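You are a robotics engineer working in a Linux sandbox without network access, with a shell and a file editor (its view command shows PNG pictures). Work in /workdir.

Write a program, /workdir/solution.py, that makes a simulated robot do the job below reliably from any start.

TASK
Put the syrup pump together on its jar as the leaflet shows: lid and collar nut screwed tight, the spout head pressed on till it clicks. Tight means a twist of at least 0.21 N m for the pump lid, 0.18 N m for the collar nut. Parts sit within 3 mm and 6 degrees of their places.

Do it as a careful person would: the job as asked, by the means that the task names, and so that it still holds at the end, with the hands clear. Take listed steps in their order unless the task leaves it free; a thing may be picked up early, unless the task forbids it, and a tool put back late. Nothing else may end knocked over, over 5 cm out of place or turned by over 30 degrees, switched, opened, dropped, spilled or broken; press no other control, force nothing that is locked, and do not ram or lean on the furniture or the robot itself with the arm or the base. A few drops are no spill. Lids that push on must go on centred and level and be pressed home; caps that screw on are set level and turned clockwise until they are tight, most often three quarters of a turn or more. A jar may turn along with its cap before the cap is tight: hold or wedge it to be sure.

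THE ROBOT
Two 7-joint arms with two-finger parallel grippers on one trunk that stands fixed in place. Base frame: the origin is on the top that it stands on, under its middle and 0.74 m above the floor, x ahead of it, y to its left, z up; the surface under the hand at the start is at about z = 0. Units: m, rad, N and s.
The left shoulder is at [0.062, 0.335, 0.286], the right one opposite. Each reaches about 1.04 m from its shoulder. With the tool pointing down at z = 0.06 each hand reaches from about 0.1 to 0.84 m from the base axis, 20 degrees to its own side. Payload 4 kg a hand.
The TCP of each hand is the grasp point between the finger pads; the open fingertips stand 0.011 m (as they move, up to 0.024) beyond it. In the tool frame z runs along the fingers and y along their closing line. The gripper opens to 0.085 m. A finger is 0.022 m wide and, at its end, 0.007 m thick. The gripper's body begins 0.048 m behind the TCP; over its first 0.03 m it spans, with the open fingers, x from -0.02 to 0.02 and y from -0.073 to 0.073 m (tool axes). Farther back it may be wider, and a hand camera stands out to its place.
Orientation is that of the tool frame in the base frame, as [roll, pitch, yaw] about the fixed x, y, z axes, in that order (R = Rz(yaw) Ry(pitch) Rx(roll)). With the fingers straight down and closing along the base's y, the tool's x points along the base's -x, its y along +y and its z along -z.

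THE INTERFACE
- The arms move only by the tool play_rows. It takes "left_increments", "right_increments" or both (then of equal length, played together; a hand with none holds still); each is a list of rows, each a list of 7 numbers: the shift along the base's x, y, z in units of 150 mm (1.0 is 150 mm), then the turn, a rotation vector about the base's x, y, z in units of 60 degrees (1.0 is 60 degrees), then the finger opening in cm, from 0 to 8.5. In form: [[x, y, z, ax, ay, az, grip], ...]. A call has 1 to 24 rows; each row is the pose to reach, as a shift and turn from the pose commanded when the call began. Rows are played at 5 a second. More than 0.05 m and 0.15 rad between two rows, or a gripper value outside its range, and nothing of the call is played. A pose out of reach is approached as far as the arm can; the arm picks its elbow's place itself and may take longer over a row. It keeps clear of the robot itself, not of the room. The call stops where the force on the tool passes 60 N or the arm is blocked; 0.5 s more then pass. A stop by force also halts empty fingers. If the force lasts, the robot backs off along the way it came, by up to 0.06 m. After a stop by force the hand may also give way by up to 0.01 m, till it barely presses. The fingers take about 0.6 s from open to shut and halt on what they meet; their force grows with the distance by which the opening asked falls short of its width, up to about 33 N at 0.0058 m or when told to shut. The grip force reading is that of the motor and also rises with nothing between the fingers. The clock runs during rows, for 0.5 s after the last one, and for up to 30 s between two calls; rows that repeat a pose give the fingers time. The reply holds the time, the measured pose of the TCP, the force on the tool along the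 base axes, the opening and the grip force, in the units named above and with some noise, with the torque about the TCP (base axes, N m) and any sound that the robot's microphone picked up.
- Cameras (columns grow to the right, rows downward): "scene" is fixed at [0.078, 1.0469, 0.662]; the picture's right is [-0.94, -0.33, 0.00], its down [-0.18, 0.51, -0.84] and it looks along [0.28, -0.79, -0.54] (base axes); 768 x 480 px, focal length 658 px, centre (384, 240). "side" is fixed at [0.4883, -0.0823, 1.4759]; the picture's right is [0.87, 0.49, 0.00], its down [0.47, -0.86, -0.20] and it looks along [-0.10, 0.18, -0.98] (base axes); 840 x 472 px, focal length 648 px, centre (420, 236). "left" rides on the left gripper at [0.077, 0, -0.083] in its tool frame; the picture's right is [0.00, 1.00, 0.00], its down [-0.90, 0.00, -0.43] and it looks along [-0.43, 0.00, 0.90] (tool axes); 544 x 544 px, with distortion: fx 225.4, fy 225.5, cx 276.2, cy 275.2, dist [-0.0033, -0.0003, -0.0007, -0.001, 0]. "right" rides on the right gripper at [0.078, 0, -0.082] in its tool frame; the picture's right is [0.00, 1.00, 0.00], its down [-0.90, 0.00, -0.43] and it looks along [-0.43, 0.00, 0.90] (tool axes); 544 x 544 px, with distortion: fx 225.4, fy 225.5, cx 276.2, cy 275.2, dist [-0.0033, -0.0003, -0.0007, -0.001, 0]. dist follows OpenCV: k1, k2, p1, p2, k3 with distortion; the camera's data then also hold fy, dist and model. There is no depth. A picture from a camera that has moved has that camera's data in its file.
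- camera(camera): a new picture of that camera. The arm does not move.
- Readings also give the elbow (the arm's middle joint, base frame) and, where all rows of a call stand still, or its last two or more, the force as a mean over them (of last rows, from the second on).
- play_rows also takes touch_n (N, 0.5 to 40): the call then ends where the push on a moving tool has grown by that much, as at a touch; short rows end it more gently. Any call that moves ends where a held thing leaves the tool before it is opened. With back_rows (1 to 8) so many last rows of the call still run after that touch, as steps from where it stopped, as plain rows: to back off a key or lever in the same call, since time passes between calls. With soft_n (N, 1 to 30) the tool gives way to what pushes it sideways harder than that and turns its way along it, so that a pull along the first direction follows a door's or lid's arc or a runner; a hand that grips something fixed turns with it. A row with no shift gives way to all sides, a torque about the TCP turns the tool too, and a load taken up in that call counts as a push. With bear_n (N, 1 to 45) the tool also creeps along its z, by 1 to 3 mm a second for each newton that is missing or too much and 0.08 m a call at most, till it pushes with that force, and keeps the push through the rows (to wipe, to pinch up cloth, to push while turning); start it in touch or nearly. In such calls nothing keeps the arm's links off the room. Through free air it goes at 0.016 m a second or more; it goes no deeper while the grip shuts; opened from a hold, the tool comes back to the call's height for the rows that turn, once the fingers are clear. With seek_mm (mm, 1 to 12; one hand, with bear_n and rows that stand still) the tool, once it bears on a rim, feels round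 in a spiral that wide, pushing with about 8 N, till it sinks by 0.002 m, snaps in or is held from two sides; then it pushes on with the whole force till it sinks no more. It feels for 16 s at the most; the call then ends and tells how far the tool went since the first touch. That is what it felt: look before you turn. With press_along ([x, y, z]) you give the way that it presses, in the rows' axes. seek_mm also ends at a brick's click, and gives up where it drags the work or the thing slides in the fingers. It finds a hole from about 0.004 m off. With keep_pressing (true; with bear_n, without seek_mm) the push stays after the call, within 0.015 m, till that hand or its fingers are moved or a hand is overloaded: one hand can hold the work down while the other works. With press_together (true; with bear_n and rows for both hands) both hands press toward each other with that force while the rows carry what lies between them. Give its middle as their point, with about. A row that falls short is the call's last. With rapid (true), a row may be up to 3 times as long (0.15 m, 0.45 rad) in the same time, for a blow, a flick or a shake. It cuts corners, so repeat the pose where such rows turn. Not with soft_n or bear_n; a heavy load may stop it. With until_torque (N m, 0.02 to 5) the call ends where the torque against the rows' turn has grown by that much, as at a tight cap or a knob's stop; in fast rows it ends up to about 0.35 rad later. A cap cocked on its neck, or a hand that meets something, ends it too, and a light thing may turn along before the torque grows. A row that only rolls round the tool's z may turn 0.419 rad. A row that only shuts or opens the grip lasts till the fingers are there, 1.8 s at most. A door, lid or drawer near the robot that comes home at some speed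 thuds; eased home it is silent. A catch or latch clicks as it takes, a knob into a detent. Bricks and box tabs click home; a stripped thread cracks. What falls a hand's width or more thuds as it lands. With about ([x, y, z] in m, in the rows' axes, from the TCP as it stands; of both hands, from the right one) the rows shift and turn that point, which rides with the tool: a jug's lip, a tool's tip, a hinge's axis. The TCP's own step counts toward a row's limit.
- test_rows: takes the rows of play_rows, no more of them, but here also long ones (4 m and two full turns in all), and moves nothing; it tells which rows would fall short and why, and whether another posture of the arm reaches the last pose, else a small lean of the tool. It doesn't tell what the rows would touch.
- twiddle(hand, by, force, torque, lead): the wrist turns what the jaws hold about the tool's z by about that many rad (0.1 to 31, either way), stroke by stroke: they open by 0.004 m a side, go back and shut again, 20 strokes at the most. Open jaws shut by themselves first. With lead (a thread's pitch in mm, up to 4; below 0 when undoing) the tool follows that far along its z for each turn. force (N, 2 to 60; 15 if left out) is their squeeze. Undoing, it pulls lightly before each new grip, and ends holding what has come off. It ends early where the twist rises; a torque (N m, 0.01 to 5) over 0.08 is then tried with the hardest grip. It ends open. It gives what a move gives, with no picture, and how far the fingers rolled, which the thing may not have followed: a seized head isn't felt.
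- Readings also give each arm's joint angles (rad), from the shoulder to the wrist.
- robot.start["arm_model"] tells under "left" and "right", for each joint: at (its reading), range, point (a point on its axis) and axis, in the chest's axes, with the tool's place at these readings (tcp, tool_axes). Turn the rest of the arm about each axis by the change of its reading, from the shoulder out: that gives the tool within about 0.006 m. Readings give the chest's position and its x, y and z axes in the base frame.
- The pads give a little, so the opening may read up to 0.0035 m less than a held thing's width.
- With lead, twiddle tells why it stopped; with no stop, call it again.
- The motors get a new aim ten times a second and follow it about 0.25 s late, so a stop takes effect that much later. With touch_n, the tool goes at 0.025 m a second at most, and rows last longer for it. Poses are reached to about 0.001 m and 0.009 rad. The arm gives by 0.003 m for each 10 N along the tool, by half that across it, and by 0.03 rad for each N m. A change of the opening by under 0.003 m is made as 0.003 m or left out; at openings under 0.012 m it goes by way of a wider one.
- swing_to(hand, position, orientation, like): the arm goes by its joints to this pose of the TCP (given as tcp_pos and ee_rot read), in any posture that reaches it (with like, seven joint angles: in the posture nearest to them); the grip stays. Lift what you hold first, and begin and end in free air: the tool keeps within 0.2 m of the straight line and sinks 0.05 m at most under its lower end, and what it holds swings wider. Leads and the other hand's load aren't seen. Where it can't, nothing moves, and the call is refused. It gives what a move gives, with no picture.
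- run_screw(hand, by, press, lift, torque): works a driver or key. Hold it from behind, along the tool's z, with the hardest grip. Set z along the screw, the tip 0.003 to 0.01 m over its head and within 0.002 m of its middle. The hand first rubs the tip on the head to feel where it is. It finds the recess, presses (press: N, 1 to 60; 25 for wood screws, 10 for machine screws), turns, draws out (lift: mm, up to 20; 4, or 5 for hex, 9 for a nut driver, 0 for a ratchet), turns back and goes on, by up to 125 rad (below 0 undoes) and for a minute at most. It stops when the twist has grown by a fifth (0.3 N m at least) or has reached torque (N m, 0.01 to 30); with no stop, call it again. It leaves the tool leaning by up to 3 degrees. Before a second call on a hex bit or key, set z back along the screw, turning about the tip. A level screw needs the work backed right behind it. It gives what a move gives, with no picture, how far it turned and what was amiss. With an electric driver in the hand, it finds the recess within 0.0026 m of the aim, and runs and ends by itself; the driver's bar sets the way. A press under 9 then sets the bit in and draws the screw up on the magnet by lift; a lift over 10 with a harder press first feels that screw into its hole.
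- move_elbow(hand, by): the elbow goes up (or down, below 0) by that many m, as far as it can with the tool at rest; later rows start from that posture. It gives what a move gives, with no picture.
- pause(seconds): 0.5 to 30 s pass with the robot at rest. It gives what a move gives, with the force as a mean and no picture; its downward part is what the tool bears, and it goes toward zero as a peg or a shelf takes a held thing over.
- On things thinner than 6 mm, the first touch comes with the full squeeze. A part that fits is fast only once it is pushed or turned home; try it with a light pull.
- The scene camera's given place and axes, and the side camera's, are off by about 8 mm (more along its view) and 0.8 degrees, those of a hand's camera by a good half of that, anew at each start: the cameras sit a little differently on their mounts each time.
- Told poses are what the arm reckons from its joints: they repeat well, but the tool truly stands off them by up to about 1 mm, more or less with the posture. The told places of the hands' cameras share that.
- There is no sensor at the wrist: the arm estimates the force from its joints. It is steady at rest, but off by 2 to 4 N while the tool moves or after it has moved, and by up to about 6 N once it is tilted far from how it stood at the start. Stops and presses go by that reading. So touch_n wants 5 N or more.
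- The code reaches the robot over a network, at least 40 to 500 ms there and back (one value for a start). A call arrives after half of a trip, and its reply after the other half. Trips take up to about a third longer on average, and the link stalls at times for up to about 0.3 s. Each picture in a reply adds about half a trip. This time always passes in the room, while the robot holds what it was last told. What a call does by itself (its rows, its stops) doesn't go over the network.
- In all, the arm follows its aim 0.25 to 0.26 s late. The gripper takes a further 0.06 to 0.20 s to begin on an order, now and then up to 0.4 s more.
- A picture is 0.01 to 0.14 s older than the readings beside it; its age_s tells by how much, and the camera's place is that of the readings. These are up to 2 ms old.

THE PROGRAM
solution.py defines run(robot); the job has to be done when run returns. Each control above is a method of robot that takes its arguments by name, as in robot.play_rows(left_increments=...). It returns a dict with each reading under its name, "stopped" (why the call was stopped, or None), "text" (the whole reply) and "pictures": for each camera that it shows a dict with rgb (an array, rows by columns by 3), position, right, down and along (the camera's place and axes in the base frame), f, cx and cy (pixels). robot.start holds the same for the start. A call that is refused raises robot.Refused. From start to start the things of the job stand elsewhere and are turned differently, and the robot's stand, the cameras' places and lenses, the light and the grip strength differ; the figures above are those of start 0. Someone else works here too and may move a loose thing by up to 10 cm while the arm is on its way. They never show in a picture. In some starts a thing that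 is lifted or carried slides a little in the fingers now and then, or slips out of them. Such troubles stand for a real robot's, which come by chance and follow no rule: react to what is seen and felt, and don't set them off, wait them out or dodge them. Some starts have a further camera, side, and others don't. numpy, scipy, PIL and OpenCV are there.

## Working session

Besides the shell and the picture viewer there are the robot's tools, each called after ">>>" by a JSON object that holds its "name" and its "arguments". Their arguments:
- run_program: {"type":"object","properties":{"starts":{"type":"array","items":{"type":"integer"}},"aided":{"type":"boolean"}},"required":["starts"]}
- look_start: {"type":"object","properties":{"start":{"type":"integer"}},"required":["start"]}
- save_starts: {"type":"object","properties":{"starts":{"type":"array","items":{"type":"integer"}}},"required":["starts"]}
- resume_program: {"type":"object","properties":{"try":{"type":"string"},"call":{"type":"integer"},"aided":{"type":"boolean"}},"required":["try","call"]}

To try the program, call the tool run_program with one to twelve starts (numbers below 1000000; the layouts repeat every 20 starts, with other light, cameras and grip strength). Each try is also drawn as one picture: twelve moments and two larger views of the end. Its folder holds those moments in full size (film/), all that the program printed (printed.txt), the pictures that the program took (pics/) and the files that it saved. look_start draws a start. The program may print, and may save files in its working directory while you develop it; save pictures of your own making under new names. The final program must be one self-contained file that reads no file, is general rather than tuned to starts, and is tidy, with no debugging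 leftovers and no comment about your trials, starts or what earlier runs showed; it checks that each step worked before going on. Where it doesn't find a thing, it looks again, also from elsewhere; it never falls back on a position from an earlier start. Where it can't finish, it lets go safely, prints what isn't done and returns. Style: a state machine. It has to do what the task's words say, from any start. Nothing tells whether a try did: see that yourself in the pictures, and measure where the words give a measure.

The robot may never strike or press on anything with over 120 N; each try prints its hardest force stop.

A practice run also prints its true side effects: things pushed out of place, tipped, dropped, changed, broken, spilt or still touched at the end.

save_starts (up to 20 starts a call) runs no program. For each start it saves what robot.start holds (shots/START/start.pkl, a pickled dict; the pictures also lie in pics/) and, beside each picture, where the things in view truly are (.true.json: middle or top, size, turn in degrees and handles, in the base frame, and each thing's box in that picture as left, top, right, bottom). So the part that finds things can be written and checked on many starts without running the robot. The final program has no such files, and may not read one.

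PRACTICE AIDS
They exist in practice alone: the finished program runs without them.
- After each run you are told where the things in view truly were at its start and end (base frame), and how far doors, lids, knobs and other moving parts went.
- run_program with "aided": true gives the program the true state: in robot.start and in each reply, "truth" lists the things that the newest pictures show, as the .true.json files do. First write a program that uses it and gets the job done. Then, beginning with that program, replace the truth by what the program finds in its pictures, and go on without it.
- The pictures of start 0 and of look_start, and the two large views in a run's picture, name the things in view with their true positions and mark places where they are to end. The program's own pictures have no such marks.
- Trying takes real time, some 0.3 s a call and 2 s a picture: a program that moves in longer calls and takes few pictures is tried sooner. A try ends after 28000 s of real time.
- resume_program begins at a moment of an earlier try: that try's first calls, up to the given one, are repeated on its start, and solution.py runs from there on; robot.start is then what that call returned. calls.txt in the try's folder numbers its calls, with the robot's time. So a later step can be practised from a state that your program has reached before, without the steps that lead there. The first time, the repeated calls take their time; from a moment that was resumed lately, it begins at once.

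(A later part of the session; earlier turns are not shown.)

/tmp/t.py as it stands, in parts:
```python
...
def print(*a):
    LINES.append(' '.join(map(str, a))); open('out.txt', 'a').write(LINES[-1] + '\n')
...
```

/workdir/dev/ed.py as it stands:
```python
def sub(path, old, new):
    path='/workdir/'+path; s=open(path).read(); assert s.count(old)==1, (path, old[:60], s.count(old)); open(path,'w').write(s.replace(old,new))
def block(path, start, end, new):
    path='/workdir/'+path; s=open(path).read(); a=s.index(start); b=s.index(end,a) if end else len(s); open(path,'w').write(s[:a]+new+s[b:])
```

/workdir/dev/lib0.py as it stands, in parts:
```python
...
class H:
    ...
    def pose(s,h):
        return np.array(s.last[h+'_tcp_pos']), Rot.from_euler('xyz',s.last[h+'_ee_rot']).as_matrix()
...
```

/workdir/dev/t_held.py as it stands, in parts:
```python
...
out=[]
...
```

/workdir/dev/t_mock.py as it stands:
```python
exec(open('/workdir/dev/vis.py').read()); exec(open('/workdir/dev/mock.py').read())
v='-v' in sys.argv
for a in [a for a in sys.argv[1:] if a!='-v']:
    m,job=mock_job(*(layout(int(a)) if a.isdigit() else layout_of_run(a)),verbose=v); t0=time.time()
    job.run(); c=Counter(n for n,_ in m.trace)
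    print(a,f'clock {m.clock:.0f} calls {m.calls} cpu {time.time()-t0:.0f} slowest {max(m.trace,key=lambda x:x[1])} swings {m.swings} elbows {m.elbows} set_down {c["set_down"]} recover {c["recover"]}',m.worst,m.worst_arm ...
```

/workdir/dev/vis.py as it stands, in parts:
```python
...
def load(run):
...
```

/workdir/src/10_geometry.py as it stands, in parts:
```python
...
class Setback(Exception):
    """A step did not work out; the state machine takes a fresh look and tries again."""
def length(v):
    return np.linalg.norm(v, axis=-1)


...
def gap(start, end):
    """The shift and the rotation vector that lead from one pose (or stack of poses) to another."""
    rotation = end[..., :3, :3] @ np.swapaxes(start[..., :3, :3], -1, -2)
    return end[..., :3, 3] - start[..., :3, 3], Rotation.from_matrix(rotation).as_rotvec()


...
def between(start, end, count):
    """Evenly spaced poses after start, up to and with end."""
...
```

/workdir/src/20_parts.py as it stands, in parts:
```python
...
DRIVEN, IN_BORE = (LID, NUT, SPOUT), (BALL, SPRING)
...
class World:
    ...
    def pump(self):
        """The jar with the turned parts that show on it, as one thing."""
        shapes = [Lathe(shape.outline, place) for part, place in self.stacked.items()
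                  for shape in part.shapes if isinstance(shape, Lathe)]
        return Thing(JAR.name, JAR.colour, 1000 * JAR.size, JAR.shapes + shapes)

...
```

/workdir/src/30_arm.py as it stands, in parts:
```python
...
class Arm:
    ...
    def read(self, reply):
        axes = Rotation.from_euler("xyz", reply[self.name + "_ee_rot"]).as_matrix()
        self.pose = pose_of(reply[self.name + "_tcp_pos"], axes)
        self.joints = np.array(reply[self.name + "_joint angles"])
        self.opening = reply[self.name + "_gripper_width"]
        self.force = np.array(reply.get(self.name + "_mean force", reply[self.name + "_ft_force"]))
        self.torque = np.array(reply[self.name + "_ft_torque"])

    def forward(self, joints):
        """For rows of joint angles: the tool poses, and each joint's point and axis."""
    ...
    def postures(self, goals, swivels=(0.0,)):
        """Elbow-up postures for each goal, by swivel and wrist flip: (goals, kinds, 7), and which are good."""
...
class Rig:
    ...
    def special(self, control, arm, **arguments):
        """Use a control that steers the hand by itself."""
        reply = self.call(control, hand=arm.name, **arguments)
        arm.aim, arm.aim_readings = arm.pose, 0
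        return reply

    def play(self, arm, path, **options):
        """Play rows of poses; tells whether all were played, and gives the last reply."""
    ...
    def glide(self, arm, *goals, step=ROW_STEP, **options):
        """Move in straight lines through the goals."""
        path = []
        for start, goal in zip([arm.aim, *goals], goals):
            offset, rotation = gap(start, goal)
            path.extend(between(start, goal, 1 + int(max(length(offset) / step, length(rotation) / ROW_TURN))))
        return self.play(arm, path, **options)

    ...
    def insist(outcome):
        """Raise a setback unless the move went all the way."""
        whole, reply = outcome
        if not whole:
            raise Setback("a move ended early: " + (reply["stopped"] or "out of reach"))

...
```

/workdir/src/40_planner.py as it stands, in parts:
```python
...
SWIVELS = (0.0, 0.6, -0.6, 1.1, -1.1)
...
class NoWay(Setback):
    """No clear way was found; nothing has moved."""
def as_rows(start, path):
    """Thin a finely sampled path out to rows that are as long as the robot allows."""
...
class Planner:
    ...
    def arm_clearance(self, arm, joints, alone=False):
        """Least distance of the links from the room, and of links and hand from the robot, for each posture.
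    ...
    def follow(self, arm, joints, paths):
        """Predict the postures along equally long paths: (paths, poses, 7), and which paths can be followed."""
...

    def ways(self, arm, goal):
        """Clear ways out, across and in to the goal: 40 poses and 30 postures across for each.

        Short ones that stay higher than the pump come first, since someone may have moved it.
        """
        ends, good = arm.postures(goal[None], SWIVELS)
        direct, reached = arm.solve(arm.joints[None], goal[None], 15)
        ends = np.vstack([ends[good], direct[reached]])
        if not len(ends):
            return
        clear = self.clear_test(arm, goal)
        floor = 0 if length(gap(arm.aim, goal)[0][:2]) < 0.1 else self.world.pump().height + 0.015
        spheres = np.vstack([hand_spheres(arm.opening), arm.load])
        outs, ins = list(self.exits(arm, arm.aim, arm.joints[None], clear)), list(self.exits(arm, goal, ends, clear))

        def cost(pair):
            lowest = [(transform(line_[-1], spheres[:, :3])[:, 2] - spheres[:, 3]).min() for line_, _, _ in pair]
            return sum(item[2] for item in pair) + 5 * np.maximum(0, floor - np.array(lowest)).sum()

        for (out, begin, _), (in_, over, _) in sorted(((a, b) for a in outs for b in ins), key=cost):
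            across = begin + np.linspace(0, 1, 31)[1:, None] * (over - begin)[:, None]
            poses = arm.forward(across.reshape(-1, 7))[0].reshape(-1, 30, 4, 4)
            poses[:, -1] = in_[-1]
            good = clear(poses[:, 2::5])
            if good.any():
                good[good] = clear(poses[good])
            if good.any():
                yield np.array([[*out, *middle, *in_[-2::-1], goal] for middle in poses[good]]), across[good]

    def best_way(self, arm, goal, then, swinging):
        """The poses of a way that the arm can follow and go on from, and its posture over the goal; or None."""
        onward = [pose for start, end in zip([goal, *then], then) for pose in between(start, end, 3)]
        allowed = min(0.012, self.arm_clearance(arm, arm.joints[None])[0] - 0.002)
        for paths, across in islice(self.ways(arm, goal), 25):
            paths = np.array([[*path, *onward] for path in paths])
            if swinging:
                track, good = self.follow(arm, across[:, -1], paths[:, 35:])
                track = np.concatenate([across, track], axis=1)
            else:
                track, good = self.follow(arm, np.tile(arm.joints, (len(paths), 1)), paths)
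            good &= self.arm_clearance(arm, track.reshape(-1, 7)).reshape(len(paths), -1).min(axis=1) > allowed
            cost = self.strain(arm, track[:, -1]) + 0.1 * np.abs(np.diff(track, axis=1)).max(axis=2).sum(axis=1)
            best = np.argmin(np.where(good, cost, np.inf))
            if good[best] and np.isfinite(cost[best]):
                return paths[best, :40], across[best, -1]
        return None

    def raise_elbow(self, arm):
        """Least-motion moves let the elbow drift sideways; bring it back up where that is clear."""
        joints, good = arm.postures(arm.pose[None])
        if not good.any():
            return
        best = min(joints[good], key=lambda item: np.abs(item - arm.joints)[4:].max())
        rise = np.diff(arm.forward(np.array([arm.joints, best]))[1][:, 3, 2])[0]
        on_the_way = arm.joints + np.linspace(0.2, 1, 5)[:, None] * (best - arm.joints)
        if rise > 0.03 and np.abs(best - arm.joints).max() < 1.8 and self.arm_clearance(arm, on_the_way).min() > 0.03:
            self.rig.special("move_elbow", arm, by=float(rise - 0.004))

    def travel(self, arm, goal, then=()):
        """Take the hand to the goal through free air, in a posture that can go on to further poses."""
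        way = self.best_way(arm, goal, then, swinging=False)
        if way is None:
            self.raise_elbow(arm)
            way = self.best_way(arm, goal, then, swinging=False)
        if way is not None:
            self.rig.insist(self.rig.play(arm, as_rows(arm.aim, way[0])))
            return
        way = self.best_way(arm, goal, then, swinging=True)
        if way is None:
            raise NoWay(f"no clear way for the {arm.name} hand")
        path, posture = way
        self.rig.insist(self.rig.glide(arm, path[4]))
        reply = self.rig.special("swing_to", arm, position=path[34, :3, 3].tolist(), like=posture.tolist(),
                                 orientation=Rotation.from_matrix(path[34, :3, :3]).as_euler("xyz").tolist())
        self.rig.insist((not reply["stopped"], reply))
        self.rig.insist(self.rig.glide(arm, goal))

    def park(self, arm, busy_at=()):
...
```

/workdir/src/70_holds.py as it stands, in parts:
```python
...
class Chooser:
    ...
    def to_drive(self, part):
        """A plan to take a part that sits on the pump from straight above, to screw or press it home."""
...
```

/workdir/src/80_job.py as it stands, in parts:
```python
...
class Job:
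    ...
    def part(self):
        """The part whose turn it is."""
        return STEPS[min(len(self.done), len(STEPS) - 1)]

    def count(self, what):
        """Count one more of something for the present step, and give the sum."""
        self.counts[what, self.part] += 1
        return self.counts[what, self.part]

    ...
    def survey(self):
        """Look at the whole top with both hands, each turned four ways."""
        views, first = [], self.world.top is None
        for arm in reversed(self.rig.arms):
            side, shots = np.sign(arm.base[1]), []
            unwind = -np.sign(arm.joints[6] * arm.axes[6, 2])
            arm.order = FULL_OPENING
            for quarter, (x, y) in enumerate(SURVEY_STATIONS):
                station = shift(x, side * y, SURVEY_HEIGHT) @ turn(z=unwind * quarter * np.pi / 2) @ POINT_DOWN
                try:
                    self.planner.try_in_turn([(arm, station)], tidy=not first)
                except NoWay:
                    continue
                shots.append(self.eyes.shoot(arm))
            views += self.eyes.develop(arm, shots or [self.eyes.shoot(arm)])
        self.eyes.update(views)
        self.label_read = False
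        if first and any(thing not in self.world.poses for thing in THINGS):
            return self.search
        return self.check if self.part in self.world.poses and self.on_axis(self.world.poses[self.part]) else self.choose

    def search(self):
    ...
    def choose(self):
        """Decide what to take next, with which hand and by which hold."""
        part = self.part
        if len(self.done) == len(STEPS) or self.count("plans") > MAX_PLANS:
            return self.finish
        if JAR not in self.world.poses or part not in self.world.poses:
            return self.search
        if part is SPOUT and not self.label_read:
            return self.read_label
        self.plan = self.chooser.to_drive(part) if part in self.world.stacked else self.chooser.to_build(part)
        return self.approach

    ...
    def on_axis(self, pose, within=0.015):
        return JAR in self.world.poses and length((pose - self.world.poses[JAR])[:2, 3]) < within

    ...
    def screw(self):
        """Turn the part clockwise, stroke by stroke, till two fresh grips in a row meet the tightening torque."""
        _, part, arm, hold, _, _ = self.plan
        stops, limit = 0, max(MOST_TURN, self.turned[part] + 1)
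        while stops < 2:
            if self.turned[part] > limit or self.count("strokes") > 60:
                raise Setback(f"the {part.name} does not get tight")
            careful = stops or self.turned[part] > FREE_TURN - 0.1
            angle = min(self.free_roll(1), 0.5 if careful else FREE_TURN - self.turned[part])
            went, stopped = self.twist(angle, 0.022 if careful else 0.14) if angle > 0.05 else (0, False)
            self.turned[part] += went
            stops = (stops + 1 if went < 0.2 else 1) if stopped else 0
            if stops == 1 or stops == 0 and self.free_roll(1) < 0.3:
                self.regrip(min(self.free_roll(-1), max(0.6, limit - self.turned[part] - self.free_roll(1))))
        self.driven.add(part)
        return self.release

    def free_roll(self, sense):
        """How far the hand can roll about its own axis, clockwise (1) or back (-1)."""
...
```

```bash
cd /workdir && export OMP_NUM_THREADS=1; python3 - <<'EOF'
exec(open('/workdir/dev/ed.py').read())
J='src/80_job.py'
sub(J,'''        return self.check if self.part in self.world.poses and self.on_axis(self.world.poses[self.part]) else self.choose
''','''        loose = self.part in self.world.poses and self.part not in self.world.stacked
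        return self.check if loose and self.on_axis(self.world.poses[self.part]) else self.choose
''')
sub(J,'''        self.plan = self.chooser.to_drive(part) if''','''        if part in self.world.stacked and (part in self.driven or part not in DRIVEN):
            return self.check
        self.plan = self.chooser.to_drive(part) if''')
sub(J,'''            if self.turned[part] > limit or self.count("strokes") > 60:
                raise Setback(f"the {part.name} does not get tight")
''','''            if self.turned[part] > limit or self.count("strokes") > 60:
                raise Setback(f"the {part.name} does not get tight")
            if self.free_roll(1) + self.free_roll(-1) < 0.5:
                self.chooser.shunned.append((arm, arm.pose))
                raise Setback(f"the {arm.name} arm has no room to turn the {part.name}")
''')
P='src/40_planner.py'
sub(P,"    def ways(self, arm, goal):","    def ways(self, arm, goal, headroom):")
sub(P,"        floor = 0 if length(gap(arm.aim, goal)[0][:2]) < 0.1 else self.world.pump().height + 0.015\n","        floor = 0 if headroom is None else self.world.pump().height + headroom\n")
sub(P,"Short ones that stay higher than the pump come first, since someone may have moved it.","Short ones that keep the headroom over the pump come first, since someone may have moved it.")
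block(P,'    def best_way','    def raise_elbow','''    def best_way(self, arm, goal, then, swinging, bearable=np.inf):
        """The poses of a way that the arm can follow and go on from, and its posture over the goal; or None."""
        onward = [pose for start, end in zip([goal, *then], then) for pose in between(start, end, 3)]
        allowed = min(0.012, self.arm_clearance(arm, arm.joints[None])[0] - 0.002)
        headroom = 0.08 if swinging else 0.015 if length(gap(arm.aim, goal)[0][:2]) > 0.1 else None
        for paths, across in islice(self.ways(arm, goal, headroom), 16):
            paths = np.array([[*path, *onward] for path in paths])
            if swinging:
                track, good = self.follow(arm, across[:, -1], paths[:, 35:])
                track = np.concatenate([across, track], axis=1)
            else:
                track, good = self.follow(arm, np.tile(arm.joints, (len(paths), 1)), paths)
            strain = self.strain(arm, track[:, -1])
            good &= strain < bearable
            for i in np.argsort(strain + 0.1 * np.abs(np.diff(track, axis=1)).max(axis=2).sum(axis=1)):
                if good[i] and self.arm_clearance(arm, track[i]).min() > allowed:
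                    return paths[i, :40], across[i, -1]
        return None

''')
block(P,'        way = self.best_way(arm, goal, then, swinging=False)\n        if way is None:\n            self.raise_elbow','        path, posture = way','''        postures, good = arm.postures(np.array([goal, *then][-1:]), SWIVELS)
        bearable = 1.0 + self.strain(arm, postures[good]).min(initial=np.inf)
        way = self.best_way(arm, goal, then, False, bearable)
        if way is None and self.raise_elbow(arm):
            way = self.best_way(arm, goal, then, False, bearable)
        swing = None if way else self.best_way(arm, goal, then, True, bearable)
        if swing:
            self.swing(arm, *swing)
            return
        way = way or self.best_way(arm, goal, then, False)
        if way is None:
            raise NoWay(f"no clear way for the {arm.name} hand")
        self.rig.insist(self.rig.play(arm, as_rows(arm.aim, way[0])))

    def swing(self, arm, path, posture):
        """Follow a way, and change the arm's posture while going across."""
''')
sub(P,"        path, posture = way\n","")
sub(P,"        self.rig.insist(self.rig.glide(arm, goal))\n","        self.rig.insist(self.rig.glide(arm, path[-1]))\n")
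block(P,'    def raise_elbow','    def travel','''    def raise_elbow(self, arm):
        """Least-motion moves let the elbow drift sideways; bring it back up where that is clear, and tell if so."""
        joints, good = arm.postures(arm.pose[None])
        best = min(joints[good], key=lambda item: np.abs(item - arm.joints)[4:].max(), default=arm.joints)
        rise = np.diff(arm.forward(np.array([arm.joints, best]))[1][:, 3, 2])[0]
        on_the_way = arm.joints + np.linspace(0.2, 1, 5)[:, None] * (best - arm.joints)
        if rise < 0.03 or np.abs(best - arm.joints).max() > 1.8 or self.arm_clearance(arm, on_the_way).min() < 0.03:
            return False
        self.rig.special("move_elbow", arm, by=float(rise - 0.004))
        return True

''')
EOF
(python3 dev/t_mock.py 0 4 1 2 3 5 6 7 8 9 > /tmp/m0.txt 2>&1 & python3 dev/t_mock.py 011_start63 011_start60 10 11 12 13 14 15 16 17 > /tmp/m1.txt 2>&1; wait); cat /tmp/m0.txt /tmp/m1.txt | grep -v "put together\|Gimbal\|^  " | cut -c1-220; python3 build.py dev/common.py dev/wrap.py
```

```text
0 clock 489 calls 326 cpu 23 slowest ('align', 2.6595821290000004) swings 1 elbows 0 set_down 0 recover 0 (0.0005, 'insert pump spring') (0.0365, 'align valve ball')
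4 clock 534 calls 350 cpu 25 slowest ('choose', 1.8673841660000008) swings 0 elbows 0 set_down 1 recover 0 (0.0009, 'insert pump spring') (0.036, 'approach collar nut')
1 clock 526 calls 349 cpu 25 slowest ('choose', 1.9216808090000015) swings 1 elbows 0 set_down 1 recover 0 (0.0007, 'insert valve ball') (-0.022, 'survey pump lid')
2 clock 501 calls 332 cpu 22 slowest ('choose', 1.6167721039999918) swings 1 elbows 0 set_down 0 recover 0 (0.0005, 'insert pump spring') (-0.0091, 'survey pump lid')
3 clock 581 calls 375 cpu 26 slowest ('choose', 1.5365679820000082) swings 1 elbows 1 set_down 1 recover 0 (0.0005, 'insert pump spring') (0.0119, 'check pump lid')
5 clock 498 calls 331 cpu 20 slowest ('choose', 1.7156909309999833) swings 0 elbows 0 set_down 0 recover 0 (0.0005, 'insert pump spring') (0.0281, 'align pump barrel')
6 clock 516 calls 338 cpu 25 slowest ('survey', 2.0943123259999936) swings 1 elbows 1 set_down 0 recover 0 (0.0005, 'insert pump spring') (0.0627, 'insert pump barrel')
7 clock 466 calls 327 cpu 22 slowest ('choose', 1.8563642550000168) swings 0 elbows 0 set_down 0 recover 0 (0.0005, 'insert pump spring') (0.067, 'grip pump plunger')
8 clock 509 calls 330 cpu 23 slowest ('survey', 2.6398059850000095) swings 1 elbows 0 set_down 0 recover 0 (0.0005, 'insert pump spring') (0.0553, 'approach pump barrel')
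9 clock 496 calls 321 cpu 24 slowest ('choose', 2.055452164000002) swings 1 elbows 0 set_down 0 recover 0 (0.0007, 'insert valve ball') (0.0196, 'approach collar nut')
011_start63 clock 543 calls 352 cpu 28 slowest ('choose', 1.617466202000001) swings 1 elbows 2 set_down 1 recover 0 (0.0005, 'insert pump spring') (-0.0247, 'survey pump lid')
011_start60 clock 488 calls 326 cpu 23 slowest ('align', 2.6273891289999938) swings 1 elbows 0 set_down 0 recover 0 (0.0005, 'insert pump spring') (0.0364, 'align valve ball')
10 clock 516 calls 350 cpu 24 slowest ('choose', 2.0195218080000075) swings 0 elbows 0 set_down 1 recover 0 (0.0007, 'insert valve ball') (0.0375, 'align pump barrel')
11 clock 520 calls 337 cpu 26 slowest ('align', 2.5960190469999986) swings 1 elbows 0 set_down 0 recover 0 (0.0005, 'insert pump spring') (0.0213, 'approach spout head')
12 clock 537 calls 359 cpu 23 slowest ('choose', 1.684570597000004) swings 0 elbows 0 set_down 0 recover 0 (0.0005, 'insert pump spring') (0.0119, 'approach pump lid')
13 clock 495 calls 335 cpu 23 slowest ('choose', 1.6703874110000072) swings 0 elbows 1 set_down 0 recover 0 (0.0005, 'insert pump spring') (0.0029, 'survey pump lid')
14 clock 508 calls 329 cpu 25 slowest ('choose', 2.089175513000015) swings 0 elbows 0 set_down 0 recover 0 (0.0007, 'insert valve ball') (0.0566, 'grip valve ball')
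15 clock 549 calls 362 cpu 29 slowest ('choose', 2.4005179210000165) swings 0 elbows 0 set_down 2 recover 0 (0.0003, 'set_down spout head') (0.0612, 'grip collar nut')
16 clock 518 calls 330 cpu 23 slowest ('choose', 1.970491280999994) swings 1 elbows 0 set_down 0 recover 0 (0.0007, 'insert valve ball') (0.0152, 'approach portion ring')
17 clock 543 calls 357 cpu 24 slowest ('choose', 1.8759690109999951) swings 0 elbows 1 set_down 1 recover 0 (0.0007, 'insert valve ball') (0.0531, 'approach pump spring')
```

>>> {"name": "run_program", "arguments": {"starts": [60,63,64], "aided": true}}

```text
start 60: the program ran to its end; ended at 984 s after 541 calls; force stops 0; side effects: none; picture: runs/012_start60/film.png
truly, at the start (base frame, m): syrup jar middle [0.421, 0.135, 0.058], turned -1.0 degrees; pump barrel middle [0.252, -0.164, 0.022], turned 13.0 degrees; valve ball middle [0.213, 0.24, 0.007], turned -9.0 degrees; pump spring middle [0.541, -0.06, 0.023], turned -37.0 degrees; pump plunger middle [0.301, -0.089, 0.054], turned -106.0 degrees; guide bush middle [0.357, 0.237, 0.013], turned 88.0 degrees; portion ring middle [0.303, 0.306, 0.008], turned -176.0 degrees; pump lid middle [0.447, 0.49, 0.022], turned -153.0 degrees; collar nut middle [0.232, 0.319, 0.014], turned -176.0 degrees; spout head middle [0.176, 0.153, 0.013], turned -60.0 degrees; leaflet middle [0.645, 0.49, 0.133], turned -91.0 degrees; drain rack middle [0.308, -0.065, 0.027], turned -106.0 degrees
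truly, at the end (base frame, m): syrup jar middle [0.421, 0.135, 0.058], turned -1.0 degrees; pump barrel middle [0.421, 0.134, 0.088], turned -113.0 degrees; valve ball middle [0.213, 0.24, 0.007], turned -9.0 degrees; pump spring middle [0.541, -0.06, 0.023], turned -37.0 degrees; pump plunger middle [0.301, -0.089, 0.054], turned -106.0 degrees; guide bush middle [0.357, 0.237, 0.013], turned 88.0 degrees; portion ring middle [0.303, 0.306, 0.008], turned -176.0 degrees; pump lid middle [0.421, 0.135, 0.127], turned 27.0 degrees; collar nut middle [0.232, 0.319, 0.014], turned -176.0 degrees; spout head middle [0.176, 0.153, 0.013], turned -60.0 degrees; drain rack middle [0.308, -0.065, 0.027], turned -106.0 degrees
check: the pump barrel is not in its place
choose: no hand can take the pump barrel as it lies
check: the pump barrel is not in its place
choose: no hand can take the pump barrel as it lies
check: the pump barrel is not in its place
choose: no hand can take the pump barrel as it lies
check: the pump barrel is not in its place
choose: no hand can take the pump barrel as it lies
check: the pump barrel is not in its place
choose: no hand can take the pump barrel as it lies
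check: the pump barrel is not in its place
choose: no hand can take the pump barrel as it lies
check: the pump barrel is not in its place
check: the pump barrel is not in its place
choose: no hand can take the pump barrel as it lies
check: the pump barrel is not in its place
choose: no hand can take the pump barrel as it lies
check: the pump barrel is not in its place
choose: no hand can take the pump barrel as it lies
not done: pump barrel, valve ball, pump spring, pump plunger, guide bush, collar nut, portion ring, spout head

start 63: the program ran to its end; ended at 1494 s after 718 calls; force stops 0; side effects: pressed on wally- with the arm or base; picture: runs/012_start63/film.png
truly, at the start (base frame, m): syrup jar middle [0.49, -0.107, 0.058], turned 8.0 degrees; pump barrel middle [0.174, -0.17, 0.014], turned -80.0 degrees; pump spring middle [0.48, 0.006, 0.023], turned -69.0 degrees; pump plunger middle [0.171, -0.016, 0.054], turned 160.0 degrees; guide bush middle [0.472, 0.126, 0.013], turned 81.0 degrees; portion ring middle [0.33, 0.127, 0.008], turned 128.0 degrees; pump lid middle [0.7, -0.103, 0.022], turned 31.0 degrees; collar nut middle [0.589, 0.195, 0.014], turned 30.0 degrees; spout head middle [0.83, -0.029, 0.013], turned -75.0 degrees; leaflet middle [0.796, -0.325, 0.133], turned 177.0 degrees; drain rack middle [0.195, -0.024, 0.027], turned 160.0 degrees
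truly, at the end (base frame, m): syrup jar middle [0.491, -0.11, 0.058], turned 5.0 degrees; pump barrel middle [0.491, -0.109, 0.088], turned -34.0 degrees; valve ball middle [0.056, -0.125, 0.007], turned -21.0 degrees; pump spring middle [0.48, 0.006, 0.023], turned -69.0 degrees; pump plunger middle [0.171, -0.016, 0.054], turned 160.0 degrees; guide bush middle [0.472, 0.126, 0.013], turned 81.0 degrees; portion ring middle [0.33, 0.127, 0.008], turned 128.0 degrees; pump lid middle [0.491, -0.11, 0.127], turned -165.0 degrees; collar nut middle [0.589, 0.195, 0.014], turned 30.0 degrees; spout head middle [0.83, -0.029, 0.013], turned -75.0 degrees
align: a move ended early: stopped in row 4 (right hand): the held thing left the tool; the commanded pose is now the measured one
screw: the pump lid does not get tight
screw: the pump lid does not get tight
screw: the pump lid does not get tight
screw: the pump lid does not get tight
screw: the pump lid does not get tight
screw: the pump lid does not get tight
check: the pump lid is not in its place
check: the pump barrel is not in its place
choose: no hand can take the pump barrel as it lies
check: the pump barrel is not in its place
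choose: no hand can take the pump barrel as it lies
check: the pump barrel is not in its place
choose: no hand can take the pump barrel as it lies
survey: a move ended early: stopped in row 10 (right hand): the arm was blocked (upper arm on something outside); the commanded pose is now the measured one
check: the pump barrel is not in its place
choose: no hand can take the pump barrel as it lies
survey: a move ended early: stopped in row 10 (right hand): the arm was blocked (upper arm on something outside); the commanded pose is now the measured one
check: the pump barrel is not in its place
choose: no hand can take the pump barrel as it lies
survey: a move ended early: stopped in row 10 (right hand): the arm was blocked (upper arm on something outside); the commanded pose is now the measured one
check: the pump barrel is not in its place
choose: no hand can take the pump barrel as it lies
not done: pump barrel, valve ball, pump spring, pump plunger, guide bush, collar nut, portion ring, spout head

start 64: the program ran to its end; ended at 1181 s after 668 calls; force stops 0; side effects: none; picture: runs/012_start64/film.png
truly, at the start (base frame, m): syrup jar middle [0.174, -0.012, 0.058], turned 79.0 degrees; pump barrel middle [0.293, -0.306, 0.014], turned -89.0 degrees; valve ball middle [0.215, -0.289, 0.007], turned 9.0 degrees; pump spring middle [0.252, -0.205, 0.023], turned -66.0 degrees; pump plunger middle [0.349, -0.206, 0.054], turned -93.0 degrees; guide bush middle [0.523, -0.121, 0.013], turned 121.0 degrees; portion ring middle [0.17, -0.171, 0.008], turned -82.0 degrees; pump lid middle [0.162, 0.194, 0.022], turned 85.0 degrees; collar nut middle [0.236, 0.385, 0.014], turned -131.0 degrees; spout head middle [0.413, 0.063, 0.013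], turned -138.0 degrees; drain rack middle [0.351, -0.181, 0.027], turned -93.0 degrees; leaflet middle [0.461, 0.402, 0.133], turned -79.0 degrees
truly, at the end (base frame, m): syrup jar middle [0.164, -0.011, 0.058], turned 70.0 degrees; pump barrel middle [0.165, -0.011, 0.088], turned -119.0 degrees; valve ball middle [0.165, -0.011, 0.091], turned 32.0 degrees; pump spring middle [0.165, -0.01, 0.109], turned -82.0 degrees; pump plunger middle [0.165, -0.01, 0.177], turned -61.0 degrees; guide bush middle [0.165, -0.011, 0.162], turned 119.0 degrees; portion ring middle [0.17, -0.171, 0.008], turned -82.0 degrees; pump lid middle [0.164, -0.011, 0.127], turned -74.0 degrees; collar nut middle [0.164, -0.011, 0.15], turned -39.0 degrees; spout head middle [0.413, 0.063, 0.013], turned -138.0 degrees; drain rack middle [0.351, -0.181, 0.027], turned -93.0 degrees
check: the pump barrel is not in its place
choose: no hand can take the pump barrel as it lies
screw: the collar nut does not get tight
screw: the collar nut does not get tight
screw: the collar nut does not get tight
screw: the collar nut does not get tight
screw: the collar nut does not get tight
screw: the collar nut does not get tight
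grip: the fingers did not get hold of the collar nut
screw: the collar nut does not get tight
grip: the fingers did not get hold of the collar nut
not done: collar nut, portion ring, spout head
```

```bash
cd /workdir; cat > dev/log.sh <<'EOF'
#!/bin/bash
# usage: dev/log.sh run from to  (call numbers)
awk -v a=$2 -v b=$3 '/^#[0-9]/{n=substr($1,2)+0} n>=a && n<=b' /workdir/runs/$1/out.txt | grep -v "^       [a-z]" | sed 's/; the commanded pose.*//; s/the force on the tool changed by as much as was asked/TOUCH/; s/np.float64//g' | cut -c1-${4:-190}
EOF
chmod +x dev/log.sh; dev/log.sh 012_start60 26 125
```

```text
#26 t=50 choose pump lid
      plan left pump lid cost 1.36 tilt 0 w 0.0516 final True cpu 0.6
#26 t=50 approach pump lid
      refind pump lid 1.03 err [-1.  -0.8 -0.6] 0.0deg
      refind pump lid 1.01 err [-1.1 -0.8 -0.5] 0.0deg
#33 t=71 grip pump lid
       #36 t=76.5 p=[0.4461, 0.4895, 0.0366] yaw=0.784 q7=0.016 F=[1.1, -0.3, 0.1] T=[0.09, 0.26, 0.04] w=0.0516 g=43.6
#36 t=76 lift pump lid
#37 t=78 align pump lid
      held pump lid change [0.7 0.1 0.1] 0.0deg err [-0.8 -1.5  0.4] 0.1deg
      refind syrup jar 1.00 err [-1.5 -1.4 -0.8] 0.0deg
      held pump lid change [-0.  0. -0.] 0.0deg err [-0.7 -1.8  0.4] 0.1deg
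      refind syrup jar 0.85 err [-0.1 -0.4 -0.7] 0.0deg
#44 t=87 insert pump lid
   #45 play_rows: stopped in row 4 (left hand): TOUCH
      lower #45 t=89.0 p=[0.4198, 0.134, 0.1477] yaw=0.785 q7=-1.068 F=[0.3, -0.3, -3.7] T=[-0.18, -0.18, 0.01] w=0.0516 g=43.0 foot 111.1 err [-0.6 -0.6 -0.4] 0.1deg
#45 t=89 release pump lid
#48 t=93 check pump lid
      refind syrup jar 0.92 err [-0.9 -1.2 -0.7] 0.0deg
      on pump pump lid 0.96 off [ 0. -0. -0.] lean 0.1 yaw 0.0 err [-0.9 -1.2 -0.7] 0.1deg
#50 t=94 choose pump lid
      plan left pump lid cost 0.95 tilt 0 w 0.0516 final True cpu 0.1
#50 t=94 approach pump lid
      refind syrup jar 0.91 err [-0.5 -1.2 -0.7] 0.0deg
      refind syrup jar 0.92 err [-0.6 -1.3 -0.6] 0.0deg
#56 t=100 grip pump lid
       #59 t=105.5 p=[0.4205, 0.134, 0.1478] yaw=1.312 q7=-1.541 F=[-0.1, -1.6, 0.9] T=[0.22, 0.09, 0.05] w=0.0519 g=44.1
#59 t=106 screw pump lid
      twist 3.36 -> ((3.357), False) total 0.00 #60 t=111.4 p=[0.4211, 0.136, 0.1455] yaw=-2.045 q7=1.295 F=[-2.1, 3.3, 11.5] T=[0.36, -0.05, 0.03] w=0.0519 g=43.5
      twist 1.82 -> ((1.8261853071795864), False) total 3.36 #61 t=114.9 p=[0.4216, 0.1342, 0.1439] yaw=2.412 q7=2.784 F=[-0.4, 2.0, 8.0] T=[0.06, 0.04, 0.01] w=0.0519 g=43.8
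      twist 2.66 -> ((2.6591853071795857), False) total 5.18 #66 t=130.5 p=[0.4203, 0.1351, 0.1402] yaw=3.121 q7=2.723 F=[-1.6, 4.8, 9.4] T=[-0.04, 0.1, 0.02] w=0.0519 g=43.7
      twist 0.86 -> ((0.851), False) total 7.84 #71 t=140.3 p=[0.421, 0.1335, 0.1398] yaw=-1.403 q7=1.227 F=[0.5, 3.0, 9.2] T=[0.23, 0.06, 0.03] w=0.0516 g=42.9
      twist 0.50 -> ((0.5009999999999999), False) total 8.69 #72 t=145.7 p=[0.4202, 0.1335, 0.1396] yaw=-1.904 q7=1.634 F=[-1.8, 1.7, 9.0] T=[0.26, -0.1, -0.01] w=0.0513 g=43.0
      twist 0.50 -> ((0.5009999999999999), False) total 9.19 #73 t=151.1 p=[0.4194, 0.1337, 0.139] yaw=-2.405 q7=2.04 F=[-3.0, 3.4, 9.7] T=[0.28, -0.01, -0.07] w=0.0513 g=42.4
   #74 play_rows: stopped in row 23 (left hand): the torque grew by the amount asked
      twist 0.50 -> ((0.4570000000000003), True) total 9.70 #74 t=158.5 p=[0.4201, 0.1348, 0.1389] yaw=-2.862 q7=2.421 F=[0.2, -0.2, 0.0] T=[0.17, -0.3, -0.33] w=0.0507 g=41.7
   #79 play_rows: stopped in row 2 (left hand): the torque grew by the amount asked
      twist 0.50 -> ((0.015000000000000124), True) total 10.15 #79 t=165.8 p=[0.4202, 0.1343, 0.1413] yaw=-2.265 q7=1.897 F=[1.9, -0.4, 0.6] T=[0.11, 0.39, -0.11] w=0.0519 g=43.9
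#79 t=166 release pump lid
#82 t=169 check pump lid
      refind syrup jar 1.09 err [-0.7  0.4 -0.4] 0.0deg
      on pump pump lid 0.93 off [-0.   0.   0.1] lean 0.2 yaw 0.0 err [-0.7  0.4 -0.4] 0.2deg
#84 t=170 choose pump barrel
      plan right pump barrel cost 4.27 tilt 60 w 0.0282 final True cpu 1.1
#84 t=170 approach pump barrel
      refind pump barrel 1.02 err [-1.4  2.2 -0. ] 0.2deg
      refind pump barrel 0.99 err [-1.2  1.8  0.7] 0.3deg
#91 t=184 grip pump barrel
       #94 t=188.7 p=[0.2631, -0.21, 0.0312] yaw=-1.436 q7=-0.204 F=[1.3, -0.8, -0.4] T=[0.28, -0.04, -0.06] w=0.0276 g=43.9
#94 t=189 lift pump barrel
#95 t=190 align pump barrel
      held pump barrel change [ 1.  -0.2  0. ] 0.2deg err [-1.5  0.8 -1.3] 0.8deg
      refind syrup jar 0.89 err [-2.   0.1 -0.5] 0.0deg
      held pump barrel change [-0.  -0.1  0. ] 0.1deg err [-1.6  0.4 -1.4] 0.4deg
      refind syrup jar 0.91 err [-2.2  0.  -0.5] 0.0deg
#103 t=202 insert pump barrel
      lower #105 t=209.2 p=[0.426, 0.1259, 0.1704] yaw=2.213 q7=2.096 F=[1.8, 0.8, -2.2] T=[0.28, 0.07, 0.02] w=0.0276 g=44.1 foot 52.9 err [-0.9  0.1 -1.6] 0.2deg
#105 t=209 release pump barrel
#108 t=213 check pump barrel
      refind syrup jar 0.98 err [-2.2  0.  -0.6] 0.0deg
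      on pump pump barrel 0.67 off [ 0.4  0.1 -0.9] lean 0.3 yaw -0.0 err [-2.1  1.  -1.5] 0.3deg
      refind syrup jar 1.06 err [-1.4 -0.6 -0.2] 0.0deg
      on pump pump barrel 0.65 off [0.5 0.4 1.3] lean 0.4 yaw -0.0 err [-1.2  0.4  1.1] 0.4deg
      refind syrup jar 1.11 err [-1.2 -0.7  0.3] 0.0deg
      on pump pump barrel 0.63 off [0.2 0.1 0.9] lean 0.2 yaw -0.0 err [-1.1  0.2  1.1] 0.2deg
check: the pump barrel is not in its place
```

```bash
cd /workdir && ls -l --time-style=full-iso runs/01[12]*/film.png solution.py src/80_job.py dev/wrap.py | cut -c30-; for r in runs/012*; do ls $r/pics | wc -l; done; cat > /tmp/a.py <<'EOF'
import pickle,sys,numpy as np
L=pickle.load(open(f'/workdir/runs/{sys.argv[1]}/log.pkl','rb')); name=sys.argv[2]
for e in L:
    if e['tag']=='screw '+name and e['n']<int(sys.argv[3]):
        r=e['reply']; T={t['name']:t for t in r.get('truth',[])}; h=[k for k in e['args'] if 'incr' in k][0].split('_')[0]; rows=e['args'][h+'_increments']
        print(e['n'],len(rows),'bear' if 'bear_n' in e['args'] else '    ','g',round(rows[-1][6],1),'yaw',round(np.degrees(r[h+'_ee_rot'][2])),'z',r[h+'_tcp_pos'][2],'w',r[h+'_gripper_width'],'Fz',r[h+'_ft_force'][2],'Tz',r[h+'_ft_torque'][2],'|',*[(T[n]['yaw'],T[n]['centre'][2],T[n]['tilt']) for n in (name,) if n in T],T.get('syrup jar',{}).get('yaw'),T.get('syrup jar',{}).get('centre'),(r['stopped'] or '')[-90:-50])
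EOF
python3 /tmp/a.py 012_start60 "pump lid" 999
```

```text
210 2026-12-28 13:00:10.753360776 +0000 dev/wrap.py
884 1970-01-01 00:00:00.000000000 +0000 runs/011_start60/film.png
345 1970-01-01 00:00:00.000000000 +0000 runs/011_start63/film.png
353 1970-01-01 00:00:00.000000000 +0000 runs/012_start60/film.png
280 1970-01-01 00:00:00.000000000 +0000 runs/012_start63/film.png
725 1970-01-01 00:00:00.000000000 +0000 runs/012_start64/film.png
850 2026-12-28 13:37:29.798264865 +0000 solution.py
387 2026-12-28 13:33:21.422115372 +0000 src/80_job.py
312
350
300
60 24 bear g 0.0 yaw -117 z 0.1455 w 0.0519 Fz 11.5 Tz 0.03 | (15.0, 0.13, 0) -1.0 [0.421, 0.135, 0.058] 
61 13 bear g 0.0 yaw 138 z 0.1439 w 0.0519 Fz 8.0 Tz 0.01 | (-90.0, 0.129, 0) -1.0 [0.421, 0.135, 0.058] 
62 1      g 0.0 yaw 138 z 0.1439 w 0.0519 Fz 8.7 Tz 0.02 | (-90.0, 0.129, 0) -1.0 [0.421, 0.135, 0.058] 
63 2      g 6.2 yaw 138 z 0.1438 w 0.0624 Fz -1.0 Tz 0.06 | (-90.0, 0.129, 0) -1.0 [0.421, 0.135, 0.058] 
64 13      g 6.2 yaw -29 z 0.1402 w 0.0624 Fz 0.2 Tz -0.13 | (-54.0, 0.13, 0) -1.0 [0.421, 0.135, 0.058] 
65 2      g 0.0 yaw -29 z 0.1423 w 0.0519 Fz 4.7 Tz -0.15 | (-54.0, 0.13, 0) -1.0 [0.421, 0.135, 0.058] 
66 19 bear g 0.0 yaw 179 z 0.1402 w 0.0519 Fz 9.4 Tz 0.02 | (153.0, 0.128, 0) -1.0 [0.421, 0.135, 0.058] 
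67 1      g 0.0 yaw 179 z 0.1402 w 0.0519 Fz 9.6 Tz 0.04 | (153.0, 0.128, 0) -1.0 [0.421, 0.135, 0.058] 
68 2      g 6.2 yaw 179 z 0.1402 w 0.0624 Fz 0.4 Tz -0.02 | (153.0, 0.128, 0) -1.0 [0.421, 0.135, 0.058] 
69 10      g 6.2 yaw -32 z 0.1383 w 0.0624 Fz 0.3 Tz 0.03 | (155.0, 0.128, 0) -1.0 [0.421, 0.135, 0.058] 
70 2      g 0.0 yaw -32 z 0.1403 w 0.0516 Fz 4.0 Tz 0.03 | (155.0, 0.128, 0) -1.0 [0.421, 0.135, 0.058] 
71 7 bear g 0.0 yaw -80 z 0.1398 w 0.0516 Fz 9.2 Tz 0.03 | (108.0, 0.128, 0) -1.0 [0.421, 0.135, 0.058] 
72 23 bear g 0.0 yaw -109 z 0.1396 w 0.0513 Fz 9.0 Tz -0.01 | (79.0, 0.127, 0) -1.0 [0.421, 0.135, 0.058] 
73 23 bear g 0.0 yaw -138 z 0.139 w 0.0513 Fz 9.7 Tz -0.07 | (51.0, 0.127, 0) -1.0 [0.421, 0.135, 0.058] 
74 23 bear g 0.0 yaw -164 z 0.1389 w 0.0507 Fz 0.0 Tz -0.33 | (27.0, 0.127, 0) -1.0 [0.421, 0.135, 0.058] eft hand): the torque grew by the amount
75 1      g 0.0 yaw -164 z 0.1389 w 0.0507 Fz 0.5 Tz -0.23 | (27.0, 0.127, 0) -1.0 [0.421, 0.135, 0.058] 
76 2      g 6.2 yaw -163 z 0.1389 w 0.0615 Fz 0.1 Tz 0.0 | (27.0, 0.127, 0) -1.0 [0.421, 0.135, 0.058] 
77 4      g 6.2 yaw -129 z 0.1415 w 0.0615 Fz 0.2 Tz 0.06 | (27.0, 0.127, 0) -1.0 [0.421, 0.135, 0.058] 
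78 2      g 0.0 yaw -129 z 0.1415 w 0.0519 Fz 0.4 Tz 0.04 | (27.0, 0.127, 0) -1.0 [0.421, 0.135, 0.058] 
79 23 bear g 0.0 yaw -130 z 0.1413 w 0.0519 Fz 0.6 Tz -0.11 | (27.0, 0.127, 0) -1.0 [0.421, 0.135, 0.058] eft hand): the torque grew by the amount
```

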